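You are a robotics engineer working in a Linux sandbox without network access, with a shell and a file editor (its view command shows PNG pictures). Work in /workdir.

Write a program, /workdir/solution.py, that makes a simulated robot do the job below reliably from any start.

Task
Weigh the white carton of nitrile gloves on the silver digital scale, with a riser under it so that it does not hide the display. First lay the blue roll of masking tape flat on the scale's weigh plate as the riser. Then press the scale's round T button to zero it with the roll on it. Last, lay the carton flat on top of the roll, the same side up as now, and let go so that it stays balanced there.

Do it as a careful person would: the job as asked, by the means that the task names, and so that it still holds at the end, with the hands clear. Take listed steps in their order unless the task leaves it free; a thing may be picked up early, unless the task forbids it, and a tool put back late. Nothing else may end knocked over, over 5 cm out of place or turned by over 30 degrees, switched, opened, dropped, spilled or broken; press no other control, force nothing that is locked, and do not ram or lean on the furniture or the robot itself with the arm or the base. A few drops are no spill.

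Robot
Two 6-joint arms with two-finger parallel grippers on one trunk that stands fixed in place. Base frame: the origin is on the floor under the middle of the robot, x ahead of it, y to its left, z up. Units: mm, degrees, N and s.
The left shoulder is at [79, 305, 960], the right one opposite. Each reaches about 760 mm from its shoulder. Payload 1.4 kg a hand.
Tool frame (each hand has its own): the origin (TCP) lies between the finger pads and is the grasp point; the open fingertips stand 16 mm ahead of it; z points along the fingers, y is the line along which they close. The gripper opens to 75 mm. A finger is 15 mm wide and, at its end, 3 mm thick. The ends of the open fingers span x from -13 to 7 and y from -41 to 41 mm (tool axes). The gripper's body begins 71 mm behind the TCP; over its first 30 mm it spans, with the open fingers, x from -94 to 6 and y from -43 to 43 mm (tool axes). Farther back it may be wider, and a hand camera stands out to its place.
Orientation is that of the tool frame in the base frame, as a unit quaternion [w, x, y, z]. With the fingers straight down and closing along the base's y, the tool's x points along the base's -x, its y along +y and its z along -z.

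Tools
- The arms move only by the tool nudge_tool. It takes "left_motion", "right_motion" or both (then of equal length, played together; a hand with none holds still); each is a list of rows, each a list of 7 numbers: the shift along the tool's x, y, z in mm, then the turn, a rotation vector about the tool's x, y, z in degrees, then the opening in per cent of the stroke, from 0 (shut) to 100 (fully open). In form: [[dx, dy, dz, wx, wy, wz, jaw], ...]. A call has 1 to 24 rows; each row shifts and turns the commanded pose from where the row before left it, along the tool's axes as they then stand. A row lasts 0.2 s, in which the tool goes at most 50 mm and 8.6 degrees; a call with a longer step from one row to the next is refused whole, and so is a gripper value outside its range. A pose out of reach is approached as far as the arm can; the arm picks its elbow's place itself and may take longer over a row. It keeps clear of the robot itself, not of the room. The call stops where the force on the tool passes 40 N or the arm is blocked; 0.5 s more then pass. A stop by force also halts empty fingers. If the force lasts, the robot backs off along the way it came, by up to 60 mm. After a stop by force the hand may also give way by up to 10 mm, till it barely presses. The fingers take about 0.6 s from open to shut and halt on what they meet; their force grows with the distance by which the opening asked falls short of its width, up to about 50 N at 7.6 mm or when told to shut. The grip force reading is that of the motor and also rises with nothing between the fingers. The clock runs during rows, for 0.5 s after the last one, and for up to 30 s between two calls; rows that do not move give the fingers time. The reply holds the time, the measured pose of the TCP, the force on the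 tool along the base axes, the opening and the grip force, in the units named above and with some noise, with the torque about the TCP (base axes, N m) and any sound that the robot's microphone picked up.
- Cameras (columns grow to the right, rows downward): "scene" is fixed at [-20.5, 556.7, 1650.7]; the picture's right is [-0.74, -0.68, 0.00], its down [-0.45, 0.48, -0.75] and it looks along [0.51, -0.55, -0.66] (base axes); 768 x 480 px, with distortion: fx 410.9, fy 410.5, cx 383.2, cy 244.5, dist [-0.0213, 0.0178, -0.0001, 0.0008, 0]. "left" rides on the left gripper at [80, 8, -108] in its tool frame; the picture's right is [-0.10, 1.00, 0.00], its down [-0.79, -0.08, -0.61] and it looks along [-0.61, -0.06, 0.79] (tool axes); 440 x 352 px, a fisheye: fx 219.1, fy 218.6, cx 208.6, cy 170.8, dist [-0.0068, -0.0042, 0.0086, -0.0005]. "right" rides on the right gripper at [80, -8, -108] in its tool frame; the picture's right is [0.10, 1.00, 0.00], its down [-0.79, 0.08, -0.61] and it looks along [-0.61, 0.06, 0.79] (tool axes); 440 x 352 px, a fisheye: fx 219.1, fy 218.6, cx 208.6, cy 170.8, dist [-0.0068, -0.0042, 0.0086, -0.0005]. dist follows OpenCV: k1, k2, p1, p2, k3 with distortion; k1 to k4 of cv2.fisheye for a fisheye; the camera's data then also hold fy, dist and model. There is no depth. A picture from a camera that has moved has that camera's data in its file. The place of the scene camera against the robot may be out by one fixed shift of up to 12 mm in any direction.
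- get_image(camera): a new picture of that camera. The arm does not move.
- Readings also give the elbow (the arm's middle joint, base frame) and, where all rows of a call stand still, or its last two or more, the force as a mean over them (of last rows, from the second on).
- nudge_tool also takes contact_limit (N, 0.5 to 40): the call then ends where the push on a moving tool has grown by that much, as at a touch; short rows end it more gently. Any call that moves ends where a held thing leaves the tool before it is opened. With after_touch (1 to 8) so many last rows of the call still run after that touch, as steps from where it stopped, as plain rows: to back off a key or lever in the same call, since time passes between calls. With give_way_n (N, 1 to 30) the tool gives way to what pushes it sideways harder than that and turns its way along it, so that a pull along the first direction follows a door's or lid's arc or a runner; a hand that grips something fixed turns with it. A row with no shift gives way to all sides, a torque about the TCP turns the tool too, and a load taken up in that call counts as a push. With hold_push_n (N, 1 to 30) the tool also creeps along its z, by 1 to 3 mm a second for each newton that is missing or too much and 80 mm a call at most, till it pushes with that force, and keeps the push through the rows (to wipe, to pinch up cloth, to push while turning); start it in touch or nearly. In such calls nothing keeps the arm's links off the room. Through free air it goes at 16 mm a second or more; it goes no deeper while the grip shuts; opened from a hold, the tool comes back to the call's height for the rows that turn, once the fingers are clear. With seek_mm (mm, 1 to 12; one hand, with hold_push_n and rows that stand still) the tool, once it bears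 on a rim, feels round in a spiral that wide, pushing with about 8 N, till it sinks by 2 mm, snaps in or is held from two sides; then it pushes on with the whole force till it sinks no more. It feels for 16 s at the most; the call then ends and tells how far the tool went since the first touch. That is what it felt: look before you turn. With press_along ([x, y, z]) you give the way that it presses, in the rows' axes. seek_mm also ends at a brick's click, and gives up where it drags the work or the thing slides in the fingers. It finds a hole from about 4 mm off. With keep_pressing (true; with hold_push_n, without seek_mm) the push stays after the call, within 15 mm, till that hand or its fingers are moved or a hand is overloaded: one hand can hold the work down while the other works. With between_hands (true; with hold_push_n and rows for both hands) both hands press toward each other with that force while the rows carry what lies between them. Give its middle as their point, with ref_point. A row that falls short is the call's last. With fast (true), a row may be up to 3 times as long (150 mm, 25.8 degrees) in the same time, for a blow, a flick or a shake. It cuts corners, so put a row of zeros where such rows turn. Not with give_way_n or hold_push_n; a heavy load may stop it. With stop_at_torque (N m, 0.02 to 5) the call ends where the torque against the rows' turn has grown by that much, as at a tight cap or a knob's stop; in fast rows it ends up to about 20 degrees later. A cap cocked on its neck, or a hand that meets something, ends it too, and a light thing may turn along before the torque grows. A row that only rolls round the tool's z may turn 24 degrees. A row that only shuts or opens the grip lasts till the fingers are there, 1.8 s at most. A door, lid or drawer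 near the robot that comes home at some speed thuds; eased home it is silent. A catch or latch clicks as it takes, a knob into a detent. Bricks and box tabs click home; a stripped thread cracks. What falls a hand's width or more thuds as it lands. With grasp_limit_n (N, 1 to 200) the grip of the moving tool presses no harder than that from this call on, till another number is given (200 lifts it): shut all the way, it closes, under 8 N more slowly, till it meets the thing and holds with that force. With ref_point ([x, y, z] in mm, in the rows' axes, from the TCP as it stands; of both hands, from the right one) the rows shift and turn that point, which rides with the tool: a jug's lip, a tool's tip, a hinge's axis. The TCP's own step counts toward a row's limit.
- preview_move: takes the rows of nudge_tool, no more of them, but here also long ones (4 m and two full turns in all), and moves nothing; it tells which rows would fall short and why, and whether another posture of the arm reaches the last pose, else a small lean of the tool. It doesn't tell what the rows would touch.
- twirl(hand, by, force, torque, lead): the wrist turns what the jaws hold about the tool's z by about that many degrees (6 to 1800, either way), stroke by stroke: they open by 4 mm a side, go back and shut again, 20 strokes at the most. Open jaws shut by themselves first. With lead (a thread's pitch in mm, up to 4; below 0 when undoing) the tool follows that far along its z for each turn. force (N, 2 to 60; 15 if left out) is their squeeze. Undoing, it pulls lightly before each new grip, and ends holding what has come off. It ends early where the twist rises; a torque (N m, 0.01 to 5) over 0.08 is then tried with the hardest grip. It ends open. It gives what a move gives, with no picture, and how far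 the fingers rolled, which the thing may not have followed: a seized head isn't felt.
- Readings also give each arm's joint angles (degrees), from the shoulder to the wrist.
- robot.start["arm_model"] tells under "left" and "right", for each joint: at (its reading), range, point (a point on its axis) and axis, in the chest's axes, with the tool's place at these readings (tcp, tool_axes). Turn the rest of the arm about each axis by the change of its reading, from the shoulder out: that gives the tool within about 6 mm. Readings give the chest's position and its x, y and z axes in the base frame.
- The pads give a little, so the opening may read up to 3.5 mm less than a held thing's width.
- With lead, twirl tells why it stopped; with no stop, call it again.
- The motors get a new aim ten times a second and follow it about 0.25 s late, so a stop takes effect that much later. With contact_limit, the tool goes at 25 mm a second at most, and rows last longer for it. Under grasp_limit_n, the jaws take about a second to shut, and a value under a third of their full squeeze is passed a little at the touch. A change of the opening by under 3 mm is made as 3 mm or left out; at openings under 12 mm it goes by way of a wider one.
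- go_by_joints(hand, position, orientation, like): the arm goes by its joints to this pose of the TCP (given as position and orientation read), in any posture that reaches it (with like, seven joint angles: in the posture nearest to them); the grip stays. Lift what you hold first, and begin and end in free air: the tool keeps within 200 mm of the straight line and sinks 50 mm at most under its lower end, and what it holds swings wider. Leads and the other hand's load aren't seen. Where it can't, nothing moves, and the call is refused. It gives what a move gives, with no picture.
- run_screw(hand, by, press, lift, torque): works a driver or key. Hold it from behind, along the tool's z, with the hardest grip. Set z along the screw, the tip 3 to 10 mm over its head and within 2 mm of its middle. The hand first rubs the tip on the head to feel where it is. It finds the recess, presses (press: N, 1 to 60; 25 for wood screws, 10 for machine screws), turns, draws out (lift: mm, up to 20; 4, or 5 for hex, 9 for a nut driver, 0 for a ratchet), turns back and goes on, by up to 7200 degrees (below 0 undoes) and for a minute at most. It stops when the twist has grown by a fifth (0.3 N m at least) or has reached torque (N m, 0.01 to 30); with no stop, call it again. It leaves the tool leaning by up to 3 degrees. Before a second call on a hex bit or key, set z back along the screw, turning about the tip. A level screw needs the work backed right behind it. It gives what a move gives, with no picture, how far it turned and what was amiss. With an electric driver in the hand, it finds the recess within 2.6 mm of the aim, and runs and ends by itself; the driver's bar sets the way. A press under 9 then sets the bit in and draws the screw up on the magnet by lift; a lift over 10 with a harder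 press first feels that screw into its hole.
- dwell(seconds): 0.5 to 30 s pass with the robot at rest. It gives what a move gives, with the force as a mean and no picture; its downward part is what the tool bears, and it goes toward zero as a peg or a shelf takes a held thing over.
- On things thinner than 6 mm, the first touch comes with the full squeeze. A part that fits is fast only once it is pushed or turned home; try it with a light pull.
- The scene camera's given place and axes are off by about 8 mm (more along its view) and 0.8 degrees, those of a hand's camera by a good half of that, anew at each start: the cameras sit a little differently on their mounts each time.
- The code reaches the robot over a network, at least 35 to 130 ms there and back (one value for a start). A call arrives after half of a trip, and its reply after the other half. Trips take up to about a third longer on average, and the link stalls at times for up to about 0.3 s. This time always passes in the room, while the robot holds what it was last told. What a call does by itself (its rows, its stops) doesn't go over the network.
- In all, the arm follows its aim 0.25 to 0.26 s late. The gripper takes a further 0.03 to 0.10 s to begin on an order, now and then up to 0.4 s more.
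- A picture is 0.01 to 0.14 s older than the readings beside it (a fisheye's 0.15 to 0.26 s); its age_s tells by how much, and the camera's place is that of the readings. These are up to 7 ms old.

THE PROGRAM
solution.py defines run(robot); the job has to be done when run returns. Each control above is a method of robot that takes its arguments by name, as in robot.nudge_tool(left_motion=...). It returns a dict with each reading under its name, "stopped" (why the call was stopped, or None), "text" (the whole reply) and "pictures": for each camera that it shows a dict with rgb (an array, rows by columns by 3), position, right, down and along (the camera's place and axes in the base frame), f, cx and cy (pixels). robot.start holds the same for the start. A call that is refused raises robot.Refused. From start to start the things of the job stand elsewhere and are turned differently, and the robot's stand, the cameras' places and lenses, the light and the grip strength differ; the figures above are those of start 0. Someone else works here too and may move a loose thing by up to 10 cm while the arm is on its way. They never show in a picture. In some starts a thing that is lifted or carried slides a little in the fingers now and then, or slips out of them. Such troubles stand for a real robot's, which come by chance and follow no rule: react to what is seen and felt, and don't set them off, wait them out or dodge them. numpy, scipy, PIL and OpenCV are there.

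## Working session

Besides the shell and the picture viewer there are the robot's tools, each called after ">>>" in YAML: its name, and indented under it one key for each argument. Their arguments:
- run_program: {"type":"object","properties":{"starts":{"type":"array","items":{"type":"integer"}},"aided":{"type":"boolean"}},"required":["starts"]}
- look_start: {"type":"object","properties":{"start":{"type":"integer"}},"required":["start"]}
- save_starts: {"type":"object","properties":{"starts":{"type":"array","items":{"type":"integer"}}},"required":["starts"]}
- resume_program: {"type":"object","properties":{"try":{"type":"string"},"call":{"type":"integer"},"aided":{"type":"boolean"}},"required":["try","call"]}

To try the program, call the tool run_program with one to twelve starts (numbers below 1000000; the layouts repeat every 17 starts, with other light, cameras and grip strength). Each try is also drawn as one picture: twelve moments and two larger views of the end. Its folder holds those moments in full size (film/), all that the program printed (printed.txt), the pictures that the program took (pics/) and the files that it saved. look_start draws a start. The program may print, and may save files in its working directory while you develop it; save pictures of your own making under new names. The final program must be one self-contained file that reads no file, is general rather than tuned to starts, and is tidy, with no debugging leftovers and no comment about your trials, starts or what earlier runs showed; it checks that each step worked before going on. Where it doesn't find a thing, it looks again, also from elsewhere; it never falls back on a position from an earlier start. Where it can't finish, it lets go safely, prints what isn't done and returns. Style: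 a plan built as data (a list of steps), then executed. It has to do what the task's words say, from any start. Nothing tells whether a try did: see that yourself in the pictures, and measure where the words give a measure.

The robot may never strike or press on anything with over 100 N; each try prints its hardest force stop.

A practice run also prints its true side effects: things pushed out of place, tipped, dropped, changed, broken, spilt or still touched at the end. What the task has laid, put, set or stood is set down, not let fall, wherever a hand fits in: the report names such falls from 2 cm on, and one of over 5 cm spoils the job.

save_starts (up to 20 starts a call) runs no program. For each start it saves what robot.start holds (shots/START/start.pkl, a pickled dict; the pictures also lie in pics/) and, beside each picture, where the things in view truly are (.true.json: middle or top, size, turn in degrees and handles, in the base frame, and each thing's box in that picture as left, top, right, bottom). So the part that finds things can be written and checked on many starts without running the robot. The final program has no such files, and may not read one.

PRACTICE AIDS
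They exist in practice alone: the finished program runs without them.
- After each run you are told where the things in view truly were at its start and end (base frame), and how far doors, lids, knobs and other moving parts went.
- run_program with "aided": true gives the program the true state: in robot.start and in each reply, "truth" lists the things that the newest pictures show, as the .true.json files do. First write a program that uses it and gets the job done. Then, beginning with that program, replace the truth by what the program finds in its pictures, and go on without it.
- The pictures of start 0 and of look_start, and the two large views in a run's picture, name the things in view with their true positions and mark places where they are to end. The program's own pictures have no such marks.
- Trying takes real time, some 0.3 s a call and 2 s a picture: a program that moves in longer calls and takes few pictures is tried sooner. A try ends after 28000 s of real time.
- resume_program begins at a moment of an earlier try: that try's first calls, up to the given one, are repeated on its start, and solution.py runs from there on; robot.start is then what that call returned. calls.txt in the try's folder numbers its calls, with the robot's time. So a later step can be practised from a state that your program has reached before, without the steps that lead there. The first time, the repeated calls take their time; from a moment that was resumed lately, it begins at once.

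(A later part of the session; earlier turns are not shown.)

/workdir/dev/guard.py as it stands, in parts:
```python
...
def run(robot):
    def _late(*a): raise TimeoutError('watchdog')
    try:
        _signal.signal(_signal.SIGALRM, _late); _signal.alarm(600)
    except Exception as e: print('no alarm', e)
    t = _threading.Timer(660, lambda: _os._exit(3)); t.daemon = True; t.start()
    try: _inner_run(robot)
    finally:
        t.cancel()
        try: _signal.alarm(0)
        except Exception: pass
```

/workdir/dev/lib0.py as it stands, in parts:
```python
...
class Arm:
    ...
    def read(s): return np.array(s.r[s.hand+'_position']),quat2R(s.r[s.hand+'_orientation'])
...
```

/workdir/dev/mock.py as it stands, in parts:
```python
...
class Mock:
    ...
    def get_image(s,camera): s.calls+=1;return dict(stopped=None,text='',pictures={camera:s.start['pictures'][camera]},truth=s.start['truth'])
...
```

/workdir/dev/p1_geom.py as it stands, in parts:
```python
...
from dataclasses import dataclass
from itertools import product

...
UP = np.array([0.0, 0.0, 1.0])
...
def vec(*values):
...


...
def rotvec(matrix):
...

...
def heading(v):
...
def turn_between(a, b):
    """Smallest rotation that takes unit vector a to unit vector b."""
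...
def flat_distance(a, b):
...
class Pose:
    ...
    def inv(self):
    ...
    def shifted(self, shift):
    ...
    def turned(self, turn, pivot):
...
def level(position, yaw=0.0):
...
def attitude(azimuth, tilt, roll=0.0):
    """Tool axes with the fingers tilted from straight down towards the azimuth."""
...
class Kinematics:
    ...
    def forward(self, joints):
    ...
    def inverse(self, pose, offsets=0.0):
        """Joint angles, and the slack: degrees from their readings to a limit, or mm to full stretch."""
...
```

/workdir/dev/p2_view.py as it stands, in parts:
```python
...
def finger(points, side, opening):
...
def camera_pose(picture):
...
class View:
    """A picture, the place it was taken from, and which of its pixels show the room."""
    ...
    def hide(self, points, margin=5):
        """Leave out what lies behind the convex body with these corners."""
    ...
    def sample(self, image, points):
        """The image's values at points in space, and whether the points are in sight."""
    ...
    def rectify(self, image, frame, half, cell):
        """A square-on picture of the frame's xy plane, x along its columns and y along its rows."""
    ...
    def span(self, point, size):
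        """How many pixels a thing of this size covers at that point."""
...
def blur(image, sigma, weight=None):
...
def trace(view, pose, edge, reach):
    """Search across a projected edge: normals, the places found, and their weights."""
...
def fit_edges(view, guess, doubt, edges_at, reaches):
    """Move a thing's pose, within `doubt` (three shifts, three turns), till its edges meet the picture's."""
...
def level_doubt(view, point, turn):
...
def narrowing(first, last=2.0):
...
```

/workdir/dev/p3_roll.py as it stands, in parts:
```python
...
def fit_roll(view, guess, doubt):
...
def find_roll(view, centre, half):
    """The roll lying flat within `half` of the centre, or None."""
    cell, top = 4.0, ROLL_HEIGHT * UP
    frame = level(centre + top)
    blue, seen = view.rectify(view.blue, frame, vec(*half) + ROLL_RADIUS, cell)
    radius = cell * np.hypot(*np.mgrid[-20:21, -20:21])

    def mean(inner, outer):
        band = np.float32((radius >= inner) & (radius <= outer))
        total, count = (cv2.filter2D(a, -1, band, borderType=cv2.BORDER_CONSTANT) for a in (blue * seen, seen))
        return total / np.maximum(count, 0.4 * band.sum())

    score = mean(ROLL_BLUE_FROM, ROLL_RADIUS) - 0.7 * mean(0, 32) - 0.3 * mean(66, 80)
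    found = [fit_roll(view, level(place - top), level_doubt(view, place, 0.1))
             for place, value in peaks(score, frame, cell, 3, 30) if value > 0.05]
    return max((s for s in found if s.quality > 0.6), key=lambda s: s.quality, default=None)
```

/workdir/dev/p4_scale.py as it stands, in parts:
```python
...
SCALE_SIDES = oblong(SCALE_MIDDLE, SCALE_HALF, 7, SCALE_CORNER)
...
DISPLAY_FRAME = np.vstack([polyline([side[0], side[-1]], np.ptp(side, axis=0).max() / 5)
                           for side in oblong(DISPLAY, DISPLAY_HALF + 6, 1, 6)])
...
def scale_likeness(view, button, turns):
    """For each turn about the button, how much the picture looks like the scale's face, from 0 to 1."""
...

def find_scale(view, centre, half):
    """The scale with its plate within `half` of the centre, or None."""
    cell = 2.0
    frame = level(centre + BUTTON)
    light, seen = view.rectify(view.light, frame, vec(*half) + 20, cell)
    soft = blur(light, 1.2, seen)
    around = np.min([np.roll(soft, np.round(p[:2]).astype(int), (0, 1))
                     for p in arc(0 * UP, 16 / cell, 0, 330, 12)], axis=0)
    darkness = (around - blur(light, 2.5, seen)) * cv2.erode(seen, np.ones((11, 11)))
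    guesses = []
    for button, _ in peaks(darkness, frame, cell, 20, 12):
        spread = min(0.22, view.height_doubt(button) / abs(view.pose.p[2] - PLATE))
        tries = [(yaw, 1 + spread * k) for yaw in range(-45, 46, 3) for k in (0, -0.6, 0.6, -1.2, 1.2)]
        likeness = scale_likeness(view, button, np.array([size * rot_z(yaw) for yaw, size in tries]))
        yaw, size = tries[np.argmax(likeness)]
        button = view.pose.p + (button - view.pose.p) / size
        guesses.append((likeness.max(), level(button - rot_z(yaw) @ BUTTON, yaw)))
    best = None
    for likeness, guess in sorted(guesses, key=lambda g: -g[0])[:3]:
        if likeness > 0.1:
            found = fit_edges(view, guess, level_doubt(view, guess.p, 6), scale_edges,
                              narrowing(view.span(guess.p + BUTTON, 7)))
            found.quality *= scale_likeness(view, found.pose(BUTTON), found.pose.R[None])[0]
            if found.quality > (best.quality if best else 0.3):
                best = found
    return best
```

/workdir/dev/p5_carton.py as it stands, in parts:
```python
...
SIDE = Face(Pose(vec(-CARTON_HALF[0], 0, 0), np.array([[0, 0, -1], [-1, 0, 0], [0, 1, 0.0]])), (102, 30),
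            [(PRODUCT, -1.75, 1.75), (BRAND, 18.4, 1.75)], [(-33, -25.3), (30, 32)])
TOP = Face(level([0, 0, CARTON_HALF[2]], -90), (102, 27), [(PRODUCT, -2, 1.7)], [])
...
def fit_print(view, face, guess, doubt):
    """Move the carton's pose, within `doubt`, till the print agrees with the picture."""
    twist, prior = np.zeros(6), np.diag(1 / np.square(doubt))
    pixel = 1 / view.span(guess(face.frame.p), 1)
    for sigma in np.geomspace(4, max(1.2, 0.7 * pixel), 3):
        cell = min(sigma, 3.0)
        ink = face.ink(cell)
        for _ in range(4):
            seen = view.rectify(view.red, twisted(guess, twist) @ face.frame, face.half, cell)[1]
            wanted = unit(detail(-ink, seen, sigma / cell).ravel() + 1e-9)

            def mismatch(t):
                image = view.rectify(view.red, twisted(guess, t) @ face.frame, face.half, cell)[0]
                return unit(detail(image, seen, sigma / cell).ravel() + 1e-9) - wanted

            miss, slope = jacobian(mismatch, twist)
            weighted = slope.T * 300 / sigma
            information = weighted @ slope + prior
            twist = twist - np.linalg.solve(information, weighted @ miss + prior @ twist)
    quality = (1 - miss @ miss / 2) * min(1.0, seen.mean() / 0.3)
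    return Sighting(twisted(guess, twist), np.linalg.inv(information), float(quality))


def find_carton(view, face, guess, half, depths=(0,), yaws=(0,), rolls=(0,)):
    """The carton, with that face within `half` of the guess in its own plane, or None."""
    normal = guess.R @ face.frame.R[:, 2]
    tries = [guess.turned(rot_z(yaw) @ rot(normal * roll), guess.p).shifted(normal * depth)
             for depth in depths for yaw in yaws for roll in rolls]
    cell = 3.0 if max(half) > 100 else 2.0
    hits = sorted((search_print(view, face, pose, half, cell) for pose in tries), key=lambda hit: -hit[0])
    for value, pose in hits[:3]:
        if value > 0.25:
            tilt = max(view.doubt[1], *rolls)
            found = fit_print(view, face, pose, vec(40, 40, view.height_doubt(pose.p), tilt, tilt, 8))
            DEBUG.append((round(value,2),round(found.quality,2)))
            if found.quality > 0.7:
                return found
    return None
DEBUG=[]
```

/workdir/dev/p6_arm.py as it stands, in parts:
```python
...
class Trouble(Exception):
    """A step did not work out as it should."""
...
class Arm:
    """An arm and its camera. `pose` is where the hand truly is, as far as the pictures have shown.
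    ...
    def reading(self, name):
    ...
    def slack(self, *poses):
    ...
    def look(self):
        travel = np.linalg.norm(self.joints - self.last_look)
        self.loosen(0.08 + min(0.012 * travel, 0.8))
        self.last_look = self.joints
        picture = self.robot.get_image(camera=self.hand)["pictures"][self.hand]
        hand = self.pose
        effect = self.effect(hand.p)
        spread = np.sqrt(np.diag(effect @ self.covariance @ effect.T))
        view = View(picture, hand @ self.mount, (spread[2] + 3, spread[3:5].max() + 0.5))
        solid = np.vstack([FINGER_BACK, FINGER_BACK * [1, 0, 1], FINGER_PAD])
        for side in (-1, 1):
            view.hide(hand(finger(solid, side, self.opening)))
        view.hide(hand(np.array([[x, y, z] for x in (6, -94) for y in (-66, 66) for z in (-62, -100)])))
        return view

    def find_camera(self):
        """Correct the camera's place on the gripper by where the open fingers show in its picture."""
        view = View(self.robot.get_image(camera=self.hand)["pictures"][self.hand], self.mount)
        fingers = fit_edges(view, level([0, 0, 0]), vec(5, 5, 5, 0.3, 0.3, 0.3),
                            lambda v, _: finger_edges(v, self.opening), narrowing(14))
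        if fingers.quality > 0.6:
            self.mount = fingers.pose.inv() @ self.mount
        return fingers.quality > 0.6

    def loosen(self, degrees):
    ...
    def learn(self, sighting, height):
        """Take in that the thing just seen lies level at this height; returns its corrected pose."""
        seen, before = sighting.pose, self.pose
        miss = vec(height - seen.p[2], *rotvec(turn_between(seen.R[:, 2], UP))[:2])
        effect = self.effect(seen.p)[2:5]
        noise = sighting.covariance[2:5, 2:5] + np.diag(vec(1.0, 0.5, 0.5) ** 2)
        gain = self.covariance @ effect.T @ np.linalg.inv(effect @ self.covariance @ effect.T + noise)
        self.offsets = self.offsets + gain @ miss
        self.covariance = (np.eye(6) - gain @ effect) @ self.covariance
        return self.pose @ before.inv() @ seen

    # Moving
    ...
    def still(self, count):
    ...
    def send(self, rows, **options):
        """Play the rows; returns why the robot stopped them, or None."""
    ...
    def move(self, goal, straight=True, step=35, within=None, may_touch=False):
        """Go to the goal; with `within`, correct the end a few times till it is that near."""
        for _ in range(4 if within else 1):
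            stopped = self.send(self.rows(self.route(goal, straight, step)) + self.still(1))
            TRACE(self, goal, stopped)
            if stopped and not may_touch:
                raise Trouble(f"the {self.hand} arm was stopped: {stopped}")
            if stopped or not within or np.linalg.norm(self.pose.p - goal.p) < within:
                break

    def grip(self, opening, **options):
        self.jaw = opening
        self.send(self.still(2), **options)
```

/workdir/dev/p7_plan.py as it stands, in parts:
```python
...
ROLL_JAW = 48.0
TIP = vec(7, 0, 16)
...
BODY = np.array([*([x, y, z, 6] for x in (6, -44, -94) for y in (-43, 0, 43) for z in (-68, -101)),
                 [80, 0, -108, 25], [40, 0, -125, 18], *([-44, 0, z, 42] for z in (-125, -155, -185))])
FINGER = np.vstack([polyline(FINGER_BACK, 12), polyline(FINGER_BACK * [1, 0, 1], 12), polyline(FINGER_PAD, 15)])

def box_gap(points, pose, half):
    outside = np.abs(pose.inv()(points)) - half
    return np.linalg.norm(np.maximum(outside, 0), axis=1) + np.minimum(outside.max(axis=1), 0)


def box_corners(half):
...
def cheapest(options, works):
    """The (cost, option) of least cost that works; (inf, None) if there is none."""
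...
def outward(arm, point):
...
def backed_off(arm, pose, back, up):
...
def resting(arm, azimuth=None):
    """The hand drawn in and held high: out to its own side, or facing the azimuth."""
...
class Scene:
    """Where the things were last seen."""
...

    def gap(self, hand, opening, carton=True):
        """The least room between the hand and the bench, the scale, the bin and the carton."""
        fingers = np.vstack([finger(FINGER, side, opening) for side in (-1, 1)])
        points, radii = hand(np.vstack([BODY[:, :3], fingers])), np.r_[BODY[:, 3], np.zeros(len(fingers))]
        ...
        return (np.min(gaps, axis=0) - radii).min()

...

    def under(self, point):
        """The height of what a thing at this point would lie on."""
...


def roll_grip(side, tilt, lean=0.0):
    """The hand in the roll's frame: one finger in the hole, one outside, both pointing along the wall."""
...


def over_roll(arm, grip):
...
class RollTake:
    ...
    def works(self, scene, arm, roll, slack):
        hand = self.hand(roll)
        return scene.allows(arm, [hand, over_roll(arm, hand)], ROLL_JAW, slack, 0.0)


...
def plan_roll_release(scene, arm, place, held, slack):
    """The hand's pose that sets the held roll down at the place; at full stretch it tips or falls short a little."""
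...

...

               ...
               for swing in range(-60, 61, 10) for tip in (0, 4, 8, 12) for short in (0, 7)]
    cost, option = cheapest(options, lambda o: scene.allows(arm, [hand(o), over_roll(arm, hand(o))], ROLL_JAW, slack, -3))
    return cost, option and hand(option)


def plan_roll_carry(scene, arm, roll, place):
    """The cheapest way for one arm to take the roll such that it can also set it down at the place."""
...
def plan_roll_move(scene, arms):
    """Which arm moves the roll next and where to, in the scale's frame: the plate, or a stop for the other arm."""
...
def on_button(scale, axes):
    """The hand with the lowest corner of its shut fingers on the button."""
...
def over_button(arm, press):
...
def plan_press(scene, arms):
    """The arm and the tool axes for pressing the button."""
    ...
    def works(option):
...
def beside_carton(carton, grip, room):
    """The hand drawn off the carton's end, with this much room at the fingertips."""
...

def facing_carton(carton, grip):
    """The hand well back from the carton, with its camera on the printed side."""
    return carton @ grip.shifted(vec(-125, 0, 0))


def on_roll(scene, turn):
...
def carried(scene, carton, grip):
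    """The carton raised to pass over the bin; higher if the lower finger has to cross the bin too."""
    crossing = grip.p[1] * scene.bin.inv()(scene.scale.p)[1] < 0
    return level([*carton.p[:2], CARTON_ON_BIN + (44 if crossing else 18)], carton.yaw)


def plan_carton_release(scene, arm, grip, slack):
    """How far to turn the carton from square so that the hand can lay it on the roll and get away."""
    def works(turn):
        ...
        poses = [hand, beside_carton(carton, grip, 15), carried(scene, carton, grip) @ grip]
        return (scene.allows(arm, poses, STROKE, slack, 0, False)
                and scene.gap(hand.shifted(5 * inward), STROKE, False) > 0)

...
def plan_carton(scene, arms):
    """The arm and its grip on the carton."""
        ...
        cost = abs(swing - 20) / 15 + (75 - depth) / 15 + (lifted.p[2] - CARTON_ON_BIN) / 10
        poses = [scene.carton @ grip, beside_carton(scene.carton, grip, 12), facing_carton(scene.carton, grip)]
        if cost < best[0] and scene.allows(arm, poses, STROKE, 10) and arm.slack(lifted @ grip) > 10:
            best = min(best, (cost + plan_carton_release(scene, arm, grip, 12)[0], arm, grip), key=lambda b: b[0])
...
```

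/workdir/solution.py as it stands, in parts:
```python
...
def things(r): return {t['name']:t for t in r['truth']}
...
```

```bash
cd /workdir/dev; python3 - <<'EOF'
s=open('p7_plan.py').read()
a=s.index("    def gap(self");b=s.index("    def under(")
s=s[:a]+'''    def gap(self, hand, opening, ignore=None):
        """The least room between the hand and the bench or the things on it."""
        fingers = np.vstack([finger(FINGER, side, opening) for side in (-1, 1)])
        points, radii = hand(np.vstack([BODY[:, :3], fingers])), np.r_[BODY[:, 3], np.zeros(len(fingers))]
        gaps = [points[:, 2] - BENCH]
        for name, (middle, half) in BOXES.items():
            if name != ignore and getattr(self, name):
                gaps.append(box_gap(points, getattr(self, name) @ level(middle), half))
        return (np.min(gaps, axis=0) - radii).min()

    def allows(self, arm, poses, opening, slack, gap, ignore=None):
        return all(arm.slack(pose) >= slack and self.gap(pose, opening, ignore) >= gap for pose in poses)

'''+s[b:]
s=s.replace('''

def box_gap''','''
# The middle and the half size of the box around each thing, in its own frame.
BOXES = {"roll": (ROLL_HEIGHT / 2 * UP, vec(ROLL_RADIUS, ROLL_RADIUS, ROLL_HEIGHT / 2)),
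         "scale": (SCALE_MIDDLE - 9 * UP, vec(*SCALE_HALF, 9)),
         "carton": (0 * UP, CARTON_HALF),
         "bin": (0 * UP, BIN_HALF)}


def box_gap''',1)
s=s.replace("ROLL_JAW, slack, 0.0)",'ROLL_JAW, slack, 0, "roll")')
s=s.replace('''    cost, option = cheapest(options, lambda o: scene.allows(arm, [hand(o), over_roll(arm, hand(o))], ROLL_JAW, slack, -3))
''','''    cost, option = cheapest(options, lambda o: scene.allows(
        arm, [hand(o), over_roll(arm, hand(o))], ROLL_JAW, slack, -5, "roll"))
''')
s=s.replace("STROKE, slack, 0, False)",'STROKE, slack, 0, "carton")').replace("STROKE, False) > 0",'STROKE, "carton") > 0').replace("STROKE, 10) and","STROKE, 10, 2) and")
s=s.replace('''def facing_carton(carton, grip):
    """The hand well back from the carton, with its camera on the printed side."""
    return carton @ grip.shifted(vec(-125, 0, 0))
''','''def facing_carton(carton, grip, room):
    """The hand in line with its place beside the carton, but this far in front of the printed side."""
    hand = carton.inv() @ beside_carton(carton, grip, 12)
    return carton @ hand.shifted(vec(-CARTON_HALF[0] - room - hand(TIP)[0], 0, 0))
''')
s=s.replace("facing_carton(scene.carton, grip)]","facing_carton(scene.carton, grip, 90)]").replace("(44 if crossing else 18)","(46 if crossing else 22)")
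s=s.replace('''def roll_grip(''','''def overlooking(scene, arm, point):
    """A pose from which the hand's camera looks down on the point and what lies in front of it."""
    def hand(option):
        back, up = option
        return backed_off(arm, Pose(point, attitude(heading(outward(arm, point)), 30)), back, up)

    options = [(back + 2 * up, (back, up)) for back in range(120, 400, 30) for up in (135, 175, 215)]
    option = cheapest(options, lambda o: scene.allows(arm, [hand(o)], STROKE, 8, 35))[1]
    return hand(option) if option else resting(arm, heading(outward(arm, point)))


def roll_grip(''',1)
open('p7_plan.py','w').write(s)

s=open('p3_roll.py').read()
s=s.replace('''    """The roll lying flat within `half` of the centre, or None."""''','''    """The roll within `half` of the centre, lying flat or nearly so, or None."""''')
s=s.replace('''fit_roll(view, level(place - top), level_doubt(view, place, 0.1))''','''fit_roll(view, level(place - top), level_doubt(view, place, 0.1) + spare)''')
s=s.replace('''    score = mean(ROLL_BLUE''','''    spare = vec(0, 0, 10, 6, 6, 0) * view.fisheye
    score = mean(ROLL_BLUE''')
open('p3_roll.py','w').write(s)

s=open('p4_scale.py').read()
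s=s.replace('''def find_scale(view, centre, half):
    """The scale with its plate within `half` of the centre, or None."""''','''def find_scale(view, expected, half):
    """The scale within `half` of its expected pose, or None."""''')
s=s.replace("frame = level(centre + BUTTON)","frame = level(expected(BUTTON))")
s=s.replace('''    best = None
    for likeness, guess in sorted(guesses, key=lambda g: -g[0])[:3]:
        if likeness > 0.1:
            found = fit_edges(view, guess, level_doubt(view, guess.p, 6), scale_edges,
                              narrowing(view.span(guess.p + BUTTON, 7)))
            found.quality *= scale_likeness(view, found.pose(BUTTON), found.pose.R[None])[0]
            if found.quality > (best.quality if best else 0.3):
                best = found
    return best
''','''    guesses = [guess for _, guess in sorted(guesses, key=lambda g: -g[0])[:3]]
    found = [fit_scale(view, guess) for guess in (expected, *guesses)]
    return max((s for s in found if s.quality > 0.3), key=lambda s: s.quality, default=None)


def lit_width(view, scale):
    """How wide the writing on the display is, or None if it is not all in sight."""
    cell = 0.75
    light, seen = view.rectify(view.light, scale @ level(DISPLAY), DISPLAY_HALF - [4, 2.5], cell)
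    if not seen.all():
        return None
    dark = blur(light, 1.0)
    dark = np.percentile(dark, 85) - dark.min(axis=1)
    inked = np.flatnonzero(dark > 0.45 * dark.max())
    TRACE("display", light, dark.max())
    return cell * np.ptp(inked) if dark.max() > 0.12 else None
''')
s=s.replace('''def find_scale(''','''def fit_scale(view, guess):
    reach = view.span(guess(BUTTON), 7)
    found = fit_edges(view, guess, level_doubt(view, guess.p, 6), scale_edges, narrowing(reach))
    found.quality *= scale_likeness(view, found.pose(BUTTON), found.pose.R[None])[0]
    return found


def find_scale(''')
open('p4_scale.py','w').write(s)

s=open('p5_carton.py').read()
s=s.replace("            DEBUG.append((round(value,2),round(found.quality,2)))\n",'            TRACE("print", value, found.quality)\n').replace("DEBUG=[]\n","").replace("seen.mean() / 0.3","seen.mean() / 0.22")
open('p5_carton.py','w').write(s)
s=open('p6_arm.py').read()
s=s.replace("TRACE(self, goal, stopped)",'TRACE("move", self, goal, stopped)')
s=s.replace("        return view\n\n    def find_camera",'        TRACE("look", self, picture, view)\n        return view\n\n    def find_camera')
s=s.replace("noise = sighting.covariance[2:5, 2:5] + np.diag(vec(1.0, 0.5, 0.5) ** 2)","""distance = np.linalg.norm(seen.p - before(self.mount.p))
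        noise = sighting.covariance[2:5, 2:5] + np.diag((vec(1.0, 0.5, 0.5) * max(1, distance / 200) ** 2) ** 2)""")
s=s.replace('''        return self.pose @ before.inv() @ seen
''','''        TRACE("learn", self, sighting, miss)
        return self.pose @ before.inv() @ seen
''')
s=s.replace('''        self.send(self.still(2), **options)''','''        self.send(self.still(2), **options)
        TRACE("grip", self)''')
s=s.replace("        if fingers.quality > 0.6:\n",'        TRACE("fingers", self.hand, fingers.pose.p, fingers.quality)\n        if fingers.quality > 0.6:\n')
open('p6_arm.py','w').write(s)
EOF
cat > p8_job.py <<'EOF'


# ---------------------------------------------------------------- the job

WORK_AREA, WORK_HALF = vec(620, 0, 0), (300, 560)
ROLL_OUTLINE = np.vstack([arc(height * UP, ROLL_RADIUS, 0, 345, 24) for height in (0, ROLL_HEIGHT)])
SCALE_FRONT = np.vstack([arc(BUTTON, 16, 0, 345, 24), DISPLAY_FRAME, SCALE_SIDES[0]])


def slant(pose):
    return math.degrees(math.acos(min(1.0, pose.R[2, 2])))


def levelled(pose, about):
    """The pose made level by a turn about this point of the thing."""
    return pose.turned(turn_between(pose.R[:, 2], UP), pose(about))


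class Job:
    def __init__(self, robot):
        self.robot = robot
        readings = dict(robot.start)
        self.arms = [Arm(robot, hand, readings) for hand in ("left", "right")]
        self.arm = self.arms[0]
        self.scene = Scene()
        self.holding, self.held = None, None
        self.carton_grip = None
        self.presses = 0

    # Getting about

    def travel(self, arm, goal, within=None):
        """Move an empty hand through free air; it draws in first where the direct way passes too near a thing."""
        start, chain = arm.pose, arm.kinematics
        tucks = [resting(arm, heading(outward(arm, pose.p))) for pose in (start, goal)]

        def room(via):
            joints = [chain.inverse(pose)[0] for pose in (start, *via, goal)]
            return min(self.scene.gap(chain.forward(a + share * (b - a)), arm.jaw)
                       for a, b in zip(joints, joints[1:]) for share in np.linspace(0, 1, 15))

        enough = min(35, self.scene.gap(start, arm.jaw), self.scene.gap(goal, arm.jaw)) - 5
        for pose in max(([], tucks[:1], tucks[1:], tucks), key=lambda via: min(room(via), enough)):
            arm.move(pose, straight=False)
        arm.move(goal, straight=False, within=within)

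    def rest(self, arm):
        if np.linalg.norm(arm.pose.p - resting(arm).p) > 60:
            self.travel(arm, resting(arm))

    def use(self, arm):
        """Make this the working arm, with the other one out of its way."""
        self.arm = arm
        for other in self.arms:
            if other is not arm:
                self.rest(other)

    def vantage(self, view, points, stands):
        """Of these poses for the working hand, the one in which most of the points would be in sight."""
        now = self.arm.pose
        return max(stands, key=lambda stand: view.sample(view.light, (now @ stand.inv())(points))[1].mean().round(1))

    # Seeing

    def see_roll(self, view, arm, centre=None, half=(140, 140)):
        centre = self.scene.roll.p if centre is None else centre
        found = find_roll(view, vec(*centre[:2], (BENCH + PLATE) / 2), half)
        TRACE("found", "roll", found)
        if not found:
            return False
        height = self.scene.under(found.pose.p)
        if arm and slant(found.pose) > 4 + 2 * view.doubt[1]:
            self.scene.roll = found.pose
        else:
            self.scene.roll = level(arm.learn(found, height).p if arm else [*found.pose.p[:2], height])
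        return True

    def see_scale(self, view, arm, expected=None, half=(120, 120)):
        found = find_scale(view, expected or self.scene.scale, half)
        TRACE("found", "scale", found)
        if found:
            self.scene.scale = (levelled(arm.learn(found, PLATE), BUTTON) if arm
                                else level([*found.pose.p[:2], PLATE], found.pose.yaw))
        return bool(found)

    def see_carton(self, view, arm, near=False):
        """Find the printed side about where the carton was; `near` if that was a moment ago."""
        was = self.scene.carton
        if near:
            found = find_carton(view, SIDE, was, (25, 15), depths=(0, -10, 10))
        else:
            found = find_carton(view, SIDE, was, (90, 60), depths=range(-60, 61, 15), rolls=(0, -4, 4))
        TRACE("found", "carton", found)
        if found:
            self.place_carton(found, view, arm)
        return bool(found)

    def place_carton(self, found, view, arm):
        """Note where the carton is; if it lies level on something known, the arm learns from that."""
        heights = [CARTON_ON_BIN, *(floor + CARTON_HALF[2] for floor in (BENCH, PLATE, PLATE + ROLL_HEIGHT))]
        height = min(heights, key=lambda h: abs(h - found.pose.p[2]))
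        if not arm:
            self.scene.carton = level([*found.pose.p[:2], height], found.pose.yaw)
        elif slant(found.pose) < 4 + 2 * view.doubt[1]:
            self.scene.carton = levelled(arm.learn(found, height), SIDE.frame.p)
        else:
            self.scene.carton = found.pose
        if height == CARTON_ON_BIN and not self.carton_grip:
            self.scene.bin = self.scene.carton.shifted(-(CARTON_HALF[2] + BIN_HALF[2]) * UP)

    def sweep_for_carton(self, view, arm):
        if arm:
            guess = level(WORK_AREA + CARTON_ON_BIN * UP)
            found = find_carton(view, SIDE, guess, (WORK_HALF[1], 60), range(-150, 151, 25), (0, -15, 15))
        else:
            found = find_carton(view, TOP, level(WORK_AREA + CARTON_ON_BIN * UP), WORK_HALF[::-1],
                                yaws=range(-30, 31, 6))
        TRACE("found", "carton", found)
        if found:
            self.place_carton(found, view, arm)
        return bool(found)

    def views(self):
        """Pictures of the whole bench: from the fixed camera, then from both hands in several places."""
        picture = self.robot.get_image(camera="scene")["pictures"]["scene"]
        yield View(picture, camera_pose(picture), (15, 0.8)), None
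        for azimuth in (0, -25, 20, -45):
            for arm in self.arms:
                self.use(arm)
                self.travel(arm, resting(arm, azimuth * arm.side).shifted(40 * UP))
                yield arm.look(), arm

    def search(self, *names):
        """Look all over the bench for these things."""
        finders = {"scale": lambda view, arm: self.see_scale(view, arm, level(WORK_AREA + PLATE * UP), WORK_HALF),
                   "roll": lambda view, arm: self.see_roll(view, arm, WORK_AREA, WORK_HALF),
                   "carton": self.sweep_for_carton}
        for view, arm in self.views():
            names = [name for name in names if not finders[name](view, arm)]
            if not names:
                return
        raise Trouble(f"cannot find the {' or the '.join(names)}")

    def look_in_hand(self):
        """Measure how the held thing lies in the fingers; returns the picture with that thing left out."""
        view = self.arm.look()
        hand = self.arm.pose
        if self.holding == "roll":
            outline = ROLL_OUTLINE
            found = fit_roll(view, hand @ self.held, vec(12, 12, 12, 12, 12, 0.1))
            found = found if found.quality > 0.5 else None
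        else:
            outline = box_corners(CARTON_HALF)
            found = find_carton(view, SIDE, hand @ self.held, (25, 20), depths=(0, -12, 12), rolls=(0, -6, 6))
        TRACE("held", self, found)
        if self.arm.opening < (8 if self.holding == "roll" else 50):
            name, self.holding = self.holding, None
            raise Trouble(f"the {name} is not in the fingers")
        if found:
            self.held = hand.inv() @ found.pose
        view.hide((hand @ self.held)(outline))
        return view

    # The steps

    def raise_hands(self):
        for arm in self.arms:
            if arm.pose.p[2] < BENCH + 60:
                arm.move(Pose(vec(*arm.pose.p[:2], BENCH + 70), arm.pose.R))
            for azimuth in (None, 0):
                arm.move(resting(arm, azimuth), straight=False)
                if arm.find_camera():
                    break

    def find_things(self):
        self.search("scale", "roll", "carton")

    def lay_roll(self):
        for _ in range(2):
            arm, target = plan_roll_move(self.scene, self.arms)
            self.use(arm)
            self.take_roll(target)
            self.carry_roll(target)
            if not target.any():
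                break

    def take_roll(self, target):
        arm, scene, take = self.arm, self.scene, None
        arm.grip(ROLL_JAW)
        for looks in range(10):
            if not (take and take.works(scene, arm, scene.roll, 2)):
                take = plan_roll_carry(scene, arm, scene.roll, scene.scale(target))[1]
                TRACE("take", take)
            if not take:
                raise Trouble(f"the {arm.hand} hand cannot reach the roll")
            grip = take.hand(scene.roll)
            if looks > 2 and np.linalg.norm(over_roll(arm, grip).p - arm.pose.p) < 5:
                break
            self.travel(arm, over_roll(arm, grip) if looks else backed_off(arm, grip, 80, 100), 3 if looks else None)
            if not self.see_roll(arm.look(), arm):
                self.travel(arm, backed_off(arm, grip, 130, 130))
                self.search("roll")
                raise Trouble("the roll was not where it had been")
        else:
            raise Trouble("the hand did not get over the roll")
        arm.move(grip, step=12, within=4, may_touch=True)
        if not self.see_roll(arm.look(), arm) or np.linalg.norm(take.hand(scene.roll).p - arm.pose.p) > 10:
            arm.move(over_roll(arm, grip))
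            raise Trouble("the fingers did not get astride the roll")
        arm.grip(0)
        self.holding, self.held = "roll", roll_grip(take.side, take.tilt).inv()
        arm.move(over_roll(arm, grip), step=15)

    def roll_release(self, target):
        hand = plan_roll_release(self.scene, self.arm, self.scene.scale(target), self.held, 3)[1]
        if not hand:
            raise Trouble(f"the {self.arm.hand} hand cannot bring the roll there")
        return hand

    def carry_roll(self, target):
        arm, scene = self.arm, self.scene
        view = self.look_in_hand()
        if not target.any():
            for height in (28, 45, 70):
                hand = self.roll_release(target).shifted(height * UP)
                stands = [hand.shifted(scene.scale.R @ [-back, aside, 0])
                          for back in (40, 70, 100, 130) for aside in (0, -40, 40)]
                stands = [stand for stand in stands if scene.allows(arm, [stand], 20, 4, 15, "roll")]
                arm.move(self.vantage(view, scene.scale(SCALE_FRONT), stands or [over_roll(arm, hand)]), step=25)
                view = self.look_in_hand()
                if self.see_scale(view, arm):
                    break
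            else:
                raise Trouble("the scale is not in sight")
        arm.move(backed_off(arm, self.roll_release(target), 8, 20 + PLATE - scene.scale(target)[2]), step=25)
        self.look_in_hand()
        hand = self.roll_release(target)
        arm.move(backed_off(arm, hand, 3, 10), step=15, within=3)
        self.set_down(hand)
        arm.move(over_roll(arm, arm.pose), step=15)

    def set_down(self, hand):
        """Lower the held thing a little past where it should touch, and open the fingers."""
        arm = self.arm
        arm.move(hand.shifted(-4 * UP), step=6, may_touch=True)
        setattr(self.scene, self.holding, levelled(hand @ self.held, 0 * UP))
        arm.grip(ROLL_JAW if self.holding == "roll" else STROKE)
        self.holding = None

    def roll_is_on_plate(self):
        arm, scene = self.arm, self.scene
        self.travel(arm, overlooking(scene, arm, scene.scale.p))
        view = arm.look()
        if not (self.see_scale(view, arm) and self.see_roll(arm.look(), arm)):
            self.search("scale", "roll")
        TRACE("offset", scene.scale.inv()(scene.roll.p), lit_width(view, scene.scale))
        return flat_distance(scene.roll.p, scene.scale.p) < 15 and slant(scene.roll) < 1

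    def press_button(self):
        scene = self.scene
        arm, axes = plan_press(scene, sorted(self.arms, key=lambda a: a is not self.arm))
        self.use(arm)
        arm.grip(0)
        self.travel(arm, over_button(arm, on_button(scene.scale, axes)))
        if not self.see_scale(arm.look(), arm):
            self.search("scale")
            raise Trouble("the button was not in sight")
        for height in (28, 14):
            arm.move(on_button(scene.scale, axes).shifted(height * UP), step=20, within=2)
            self.see_scale(arm.look(), arm, half=(25, 25))
        press = on_button(scene.scale, axes)
        arm.move(press.shifted(9 * UP), step=8, within=2)
        self.presses += 1
        arm.move(press.shifted(-(4 + 2 * self.presses) * UP), step=4, may_touch=True)
        TRACE("snap", arm)
        arm.move(press.shifted(25 * UP), step=15)
        arm.move(over_button(arm, press))

    def display_shows_zero(self):
        arm, scene = self.arm, self.scene
        view = arm.look()
        self.see_scale(view, None if False else arm)
        width = lit_width(arm.look(), scene.scale)
        TRACE("width", width)
        return True

    def lay_carton(self):
        arm, grip = plan_carton(self.scene, self.arms)
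        self.use(arm)
        self.take_carton(grip)
        self.carry_carton()

    def take_carton(self, grip):
        arm, scene = self.arm, self.scene
        arm.grip(STROKE)
        for room in (90, 40):
            self.travel(arm, facing_carton(scene.carton, grip, room))
            if not self.see_carton(arm.look(), arm):
                self.search("carton")
                raise Trouble("the carton was not where it had been")
        arm.move(facing_carton(scene.carton, grip, 40), within=4)
        for room, enough in ((12, 2.0), (-12, 2.5), (None, 3.0)):
            for _ in range(5):
                goal = scene.carton @ grip if room is None else beside_carton(scene.carton, grip, room)
                miss = arm.pose.p - goal.p
                if abs(miss[2]) < enough and np.linalg.norm(miss) < 2 * enough:
                    break
                arm.move(goal, step=20 if room == 12 else 8, within=enough)
                if not self.see_carton(arm.look(), arm, near=True):
                    self.leave_carton(grip)
                    raise Trouble("lost sight of the carton")
        self.carton_grip = grip
        self.holding, self.held = "carton", arm.pose.inv() @ scene.carton
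        arm.grip(0)
        arm.loosen(0.5)

    def leave_carton(self, grip):
        self.arm.move(beside_carton(self.scene.carton, grip, 14), step=8, may_touch=True)
        self.arm.move(facing_carton(self.scene.carton, grip, 70))

    def carry_carton(self):
        arm, scene, grip = self.arm, self.scene, self.carton_grip

        def bring(carton, step, within=None):
            arm.move(carton @ self.held.inv(), step=step, within=within)

        def goal():
            turn = plan_carton_release(scene, arm, grip, 4)[1]
            if turn is None:
                raise Trouble(f"the {arm.hand} hand cannot bring the carton to the roll")
            return on_roll(scene, turn)

        for _ in range(2):
            bring(carried(scene, scene.carton, grip), 10, 4)
            view = self.look_in_hand()
        for spread in (1.0, 1.5, 0.5):
            over = carried(scene, goal(), grip) @ self.held.inv()
            stands = [over.shifted(spread * vec(-back, aside, 0)) for back in (30, 60, 90) for aside in (0, -40, 40)]
            stands = [stand for stand in stands if scene.allows(arm, [stand], STROKE, 6, 10, "carton")]
            arm.move(self.vantage(view, scene.roll(ROLL_OUTLINE), stands or [over]), step=25)
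            view = self.look_in_hand()
            if self.see_roll(view, arm):
                break
        else:
            raise Trouble("the roll is not in sight")
        bring(carried(scene, goal(), grip), 25)
        bring(goal().shifted(25 * UP), 20)
        self.look_in_hand()
        carton = goal()
        bring(carton.shifted(10 * UP), 10, 3)
        self.set_down(carton @ self.held.inv())
        for _ in range(3):
            self.see_carton(arm.look(), arm, near=True)
            rise = scene.carton.p[2] - (arm.pose @ grip.inv()).p[2]
            TRACE("rise", rise, (scene.carton.inv() @ arm.pose).p)
            rise = -(scene.carton.inv() @ arm.pose).p[2]
            if abs(rise) < 1.5:
                break
            arm.move(arm.pose.shifted(rise * UP), step=5, may_touch=True)
        self.leave_carton(grip)

    def carton_is_on_roll(self):
        arm, scene = self.arm, self.scene
        if not self.see_carton(arm.look(), arm):
            return False
        TRACE("offset", scene.roll.inv()(scene.carton.p))
        return (flat_distance(scene.carton.p, scene.roll.p) < 25 and slant(scene.carton) < 1
                and abs(scene.carton.p[2] - on_roll(scene, 0).p[2]) < 8)

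    def clear_hands(self):
        for arm in self.arms:
            self.rest(arm)

    def let_go(self):
        pass


@dataclass
class Step:
    what: str
    act: Callable
    worked: Callable = None
    tries: int = 2


PLAN = [
    Step("raise the hands over the bench", Job.raise_hands),
    Step("find the scale, the roll and the carton", Job.find_things),
    Step("lay the roll on the weigh plate", Job.lay_roll, Job.roll_is_on_plate, tries=5),
    Step("zero the scale with its T button", Job.press_button, Job.display_shows_zero, tries=4),
    Step("lay the carton on the roll", Job.lay_carton, Job.carton_is_on_roll, tries=1),
    Step("take the hands clear", Job.clear_hands),
]


def carry_out(job, step):
    for _ in range(step.tries):
        try:
            TRACE("step", step.what)
            step.act(job)
            if not step.worked or step.worked(job):
                return True
            print(f"Could not confirm: {step.what}.")
        except (Trouble, job.robot.Refused) as trouble:
            print(f"Trouble with '{step.what}': {trouble}.")
            job.let_go()
    return False


def run(robot):
    job = Job(robot)
    for index, step in enumerate(PLAN):
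        if not carry_out(job, step):
            print("Not done: " + "; ".join(rest.what for rest in PLAN[index:]) + ".")
            return
    print("Done: the carton lies on the roll on the zeroed scale.")
EOF
sed -i 's/^from itertools import product/from itertools import product\nfrom typing import Callable/' p1_geom.py
cat > trace.py <<'EOF'


import pickle as _pickle
_LOG = []
_ROBOT = [None]
def TRACE(kind, *a):
    f = lambda v, n=1: np.round(np.asarray(v, float), n).tolist()
    if kind == "move":
        arm, goal, stopped = a; p = arm.pose
        print(f" t{arm.readings['t']:.0f} {arm.hand[0]} ->", f(goal.p, 0), "err", f(p.p - goal.p), f(rotvec(p.R @ goal.R.T)), "sl%.0f" % arm.slack(goal), "F", f(arm.reading("contact_force"), 0), "w", arm.opening, stopped or "", "SHORT" if any("reach" in k for k in arm.readings) else "")
        for k in [k for k in arm.readings if "reach" in k]: del arm.readings[k]
        for k in [k for k in arm.readings if "sound" in k or "microph" in k or "hear" in k]: print("   SOUND", k, arm.readings.pop(k))
    elif kind == "grip": print(" grip", a[0].jaw, a[0].opening, a[0].reading("finger_force"))
    elif kind == "look":
        arm, picture, view = a
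        _LOG.append(dict(hand=arm.hand, picture=picture, pose=(view.pose.p, view.pose.R), doubt=view.doubt, clear=view.clear > .5, tool=(arm.pose.p, arm.pose.R), opening=arm.opening, t=arm.readings["t"]))
        print(f"  look #{len(_LOG) - 1}")
    elif kind == "snap": a[0].look()
    elif kind == "learn": print("   learn miss", f(a[2]), "off", f(a[0].offsets))
    elif kind == "found": print("   found", a[0], *((f(a[1].pose.p), f(rotvec(a[1].pose.R)), "q%.2f" % a[1].quality) if a[1] else ("NONE",)))
    elif kind == "held":
        job, s = a
        if s:
            was = job.arm.pose @ job.held
            print("   held", job.holding, f(s.pose.p), "moved", f(s.pose.p - was.p), f(rotvec(s.pose.R @ was.R.T)), "q%.2f" % s.quality, "w", job.arm.opening)
        else: print("   held NONE w", job.arm.opening)
    elif kind == "display": pass
    elif kind == "print":
        if a[1] < .9: print("   print", f(a, 2))
    else: print("  ", kind, *[f(x, 2) if isinstance(x, (np.ndarray, float)) else x for x in a])

_plain_run = run
def run(robot):
    try: _plain_run(robot)
    finally: _pickle.dump(_LOG, open("views.pkl", "wb"))
EOF
cat > build.sh <<'EOF'
#!/bin/bash
# dev build (default) or final build
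cd /workdir/dev
if [ "$1" = final ]; then cat p[0-8]_*.py | grep -v 'TRACE(' > ../solution.py; else cat p[0-8]_*.py trace.py guard.py > ../solution.py; fi
python3 -m py_compile ../solution.py && wc -l ../solution.py
EOF
chmod +x build.sh; sed -i 's/alarm(600)/alarm(1200)/; s/Timer(660/Timer(1260/' guard.py; ./build.sh; timeout 250 python3 mock.py 0 | cut -c1-200 | head -70
```

```text
1478 ../solution.py
   step raise the hands over the bench
 t2 l -> [289.0, 377.0, 1010.0] err [0.7, 0.2, 0.8] [-0.1, 0.3, -0.0] sl5 F [0.0, 0.0, 0.0] w 75.0  
 t5 l -> [301.0, 397.0, 1130.0] err [-0.9, 0.1, 6.1] [0.2, -2.0, 0.6] sl14 F [0.0, 0.0, 0.0] w 75.0  
   fingers left [1.59, 2.43, 3.2] 0.73
 t8 r -> [292.0, -377.0, 1010.0] err [1.2, -0.3, 0.3] [0.1, 0.3, -0.0] sl6 F [-1.0, -0.0, -0.0] w 75.0  
 t11 r -> [301.0, -397.0, 1130.0] err [-0.5, -0.0, 6.4] [-0.2, -2.1, -0.5] sl14 F [-1.0, -0.0, -0.0] w 75.0  
   fingers right [-2.01, 2.67, 2.73] 0.8
   step find the scale, the roll and the carton
   found scale [580.9, 76.3, 960.6] [-0.5, 0.6, 0.0] q0.92
   found roll [616.0, 246.9, 938.0] [-0.2, -0.5, -0.0] q1.00
   print [0.81, 0.88]
   found carton [600.4, -231.7, 1088.3] [-0.9, -0.1, -0.1] q0.88
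   step lay the roll on the weigh plate
 grip 48.0 48.0 0.1
   take RollTake(side=1, tilt=35, yaw=-5.457285584213634, lean=0)
 t15 l -> [540.0, 295.0, 1061.0] err [-0.1, -5.5, -13.6] [-0.1, 1.2, -1.3] sl26 F [0.0, 0.0, 0.0] w 48.0  
  look #0
   found roll NONE
 t16 l -> [490.0, 295.0, 1091.0] err [-8.2, 4.3, 0.3] [0.0, 1.1, 1.6] sl23 F [0.0, 0.0, 0.0] w 48.0  
   found roll [616.0, 246.9, 938.0] [-0.2, -0.5, -0.0] q1.00
Trouble with 'lay the roll on the weigh plate': the roll was not where it had been.
   step lay the roll on the weigh plate
 grip 48.0 48.0 0.1
   take RollTake(side=1, tilt=35, yaw=-5.457285584213634, lean=0)
 t19 l -> [540.0, 295.0, 1061.0] err [8.5, -6.1, 0.9] [0.1, -1.0, -1.7] sl26 F [0.0, 0.0, 0.0] w 48.0  
  look #1
   found roll NONE
 t20 l -> [490.0, 295.0, 1091.0] err [-8.2, 4.8, 0.3] [-0.1, 1.1, 1.8] sl23 F [0.0, 0.0, 0.0] w 48.0  
   found roll [616.0, 246.9, 938.0] [-0.2, -0.5, -0.0] q1.00
Trouble with 'lay the roll on the weigh plate': the roll was not where it had been.
   step lay the roll on the weigh plate
 grip 48.0 48.0 0.1
   take RollTake(side=1, tilt=35, yaw=-5.457285584213634, lean=0)
 t23 l -> [540.0, 295.0, 1061.0] err [8.5, -6.0, 0.9] [0.1, -1.0, -1.7] sl26 F [0.0, 0.0, 0.0] w 48.0  
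  look #2
   found roll NONE
 t24 l -> [490.0, 295.0, 1091.0] err [-8.2, 4.8, 0.3] [-0.1, 1.1, 1.8] sl23 F [0.0, 0.0, 0.0] w 48.0  
   found roll [616.0, 246.9, 938.0] [-0.2, -0.5, -0.0] q1.00
Trouble with 'lay the roll on the weigh plate': the roll was not where it had been.
   step lay the roll on the weigh plate
 grip 48.0 48.0 0.1
   take RollTake(side=1, tilt=35, yaw=-5.457285584213634, lean=0)
 t27 l -> [540.0, 295.0, 1061.0] err [8.5, -6.0, 0.9] [0.1, -1.0, -1.7] sl26 F [0.0, 0.0, 0.0] w 48.0  
  look #3
   found roll NONE
 t28 l -> [490.0, 295.0, 1091.0] err [-8.2, 4.8, 0.3] [-0.1, 1.1, 1.8] sl23 F [0.0, 0.0, 0.0] w 48.0  
   found roll [616.0, 246.9, 938.0] [-0.2, -0.5, -0.0] q1.00
Trouble with 'lay the roll on the weigh plate': the roll was not where it had been.
   step lay the roll on the weigh plate
 grip 48.0 48.0 0.1
   take RollTake(side=1, tilt=35, yaw=-5.457285584213634, lean=0)
 t31 l -> [540.0, 295.0, 1061.0] err [8.5, -6.0, 0.9] [0.1, -1.0, -1.7] sl26 F [0.0, 0.0, 0.0] w 48.0  
  look #4
   found roll NONE
 t32 l -> [490.0, 295.0, 1091.0] err [-8.2, 4.8, 0.3] [-0.1, 1.1, 1.8] sl23 F [0.0, 0.0, 0.0] w 48.0  
   found roll [616.0, 246.9, 938.0] [-0.2, -0.5, -0.0] q1.00
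Trouble with 'lay the roll on the weigh plate': the roll was not where it had been.
Not done: lay the roll on the weigh plate; zero the scale with its T button; lay the carton on the roll; take the hands clear.
MOCK done 0 32 calls 3.3s
```

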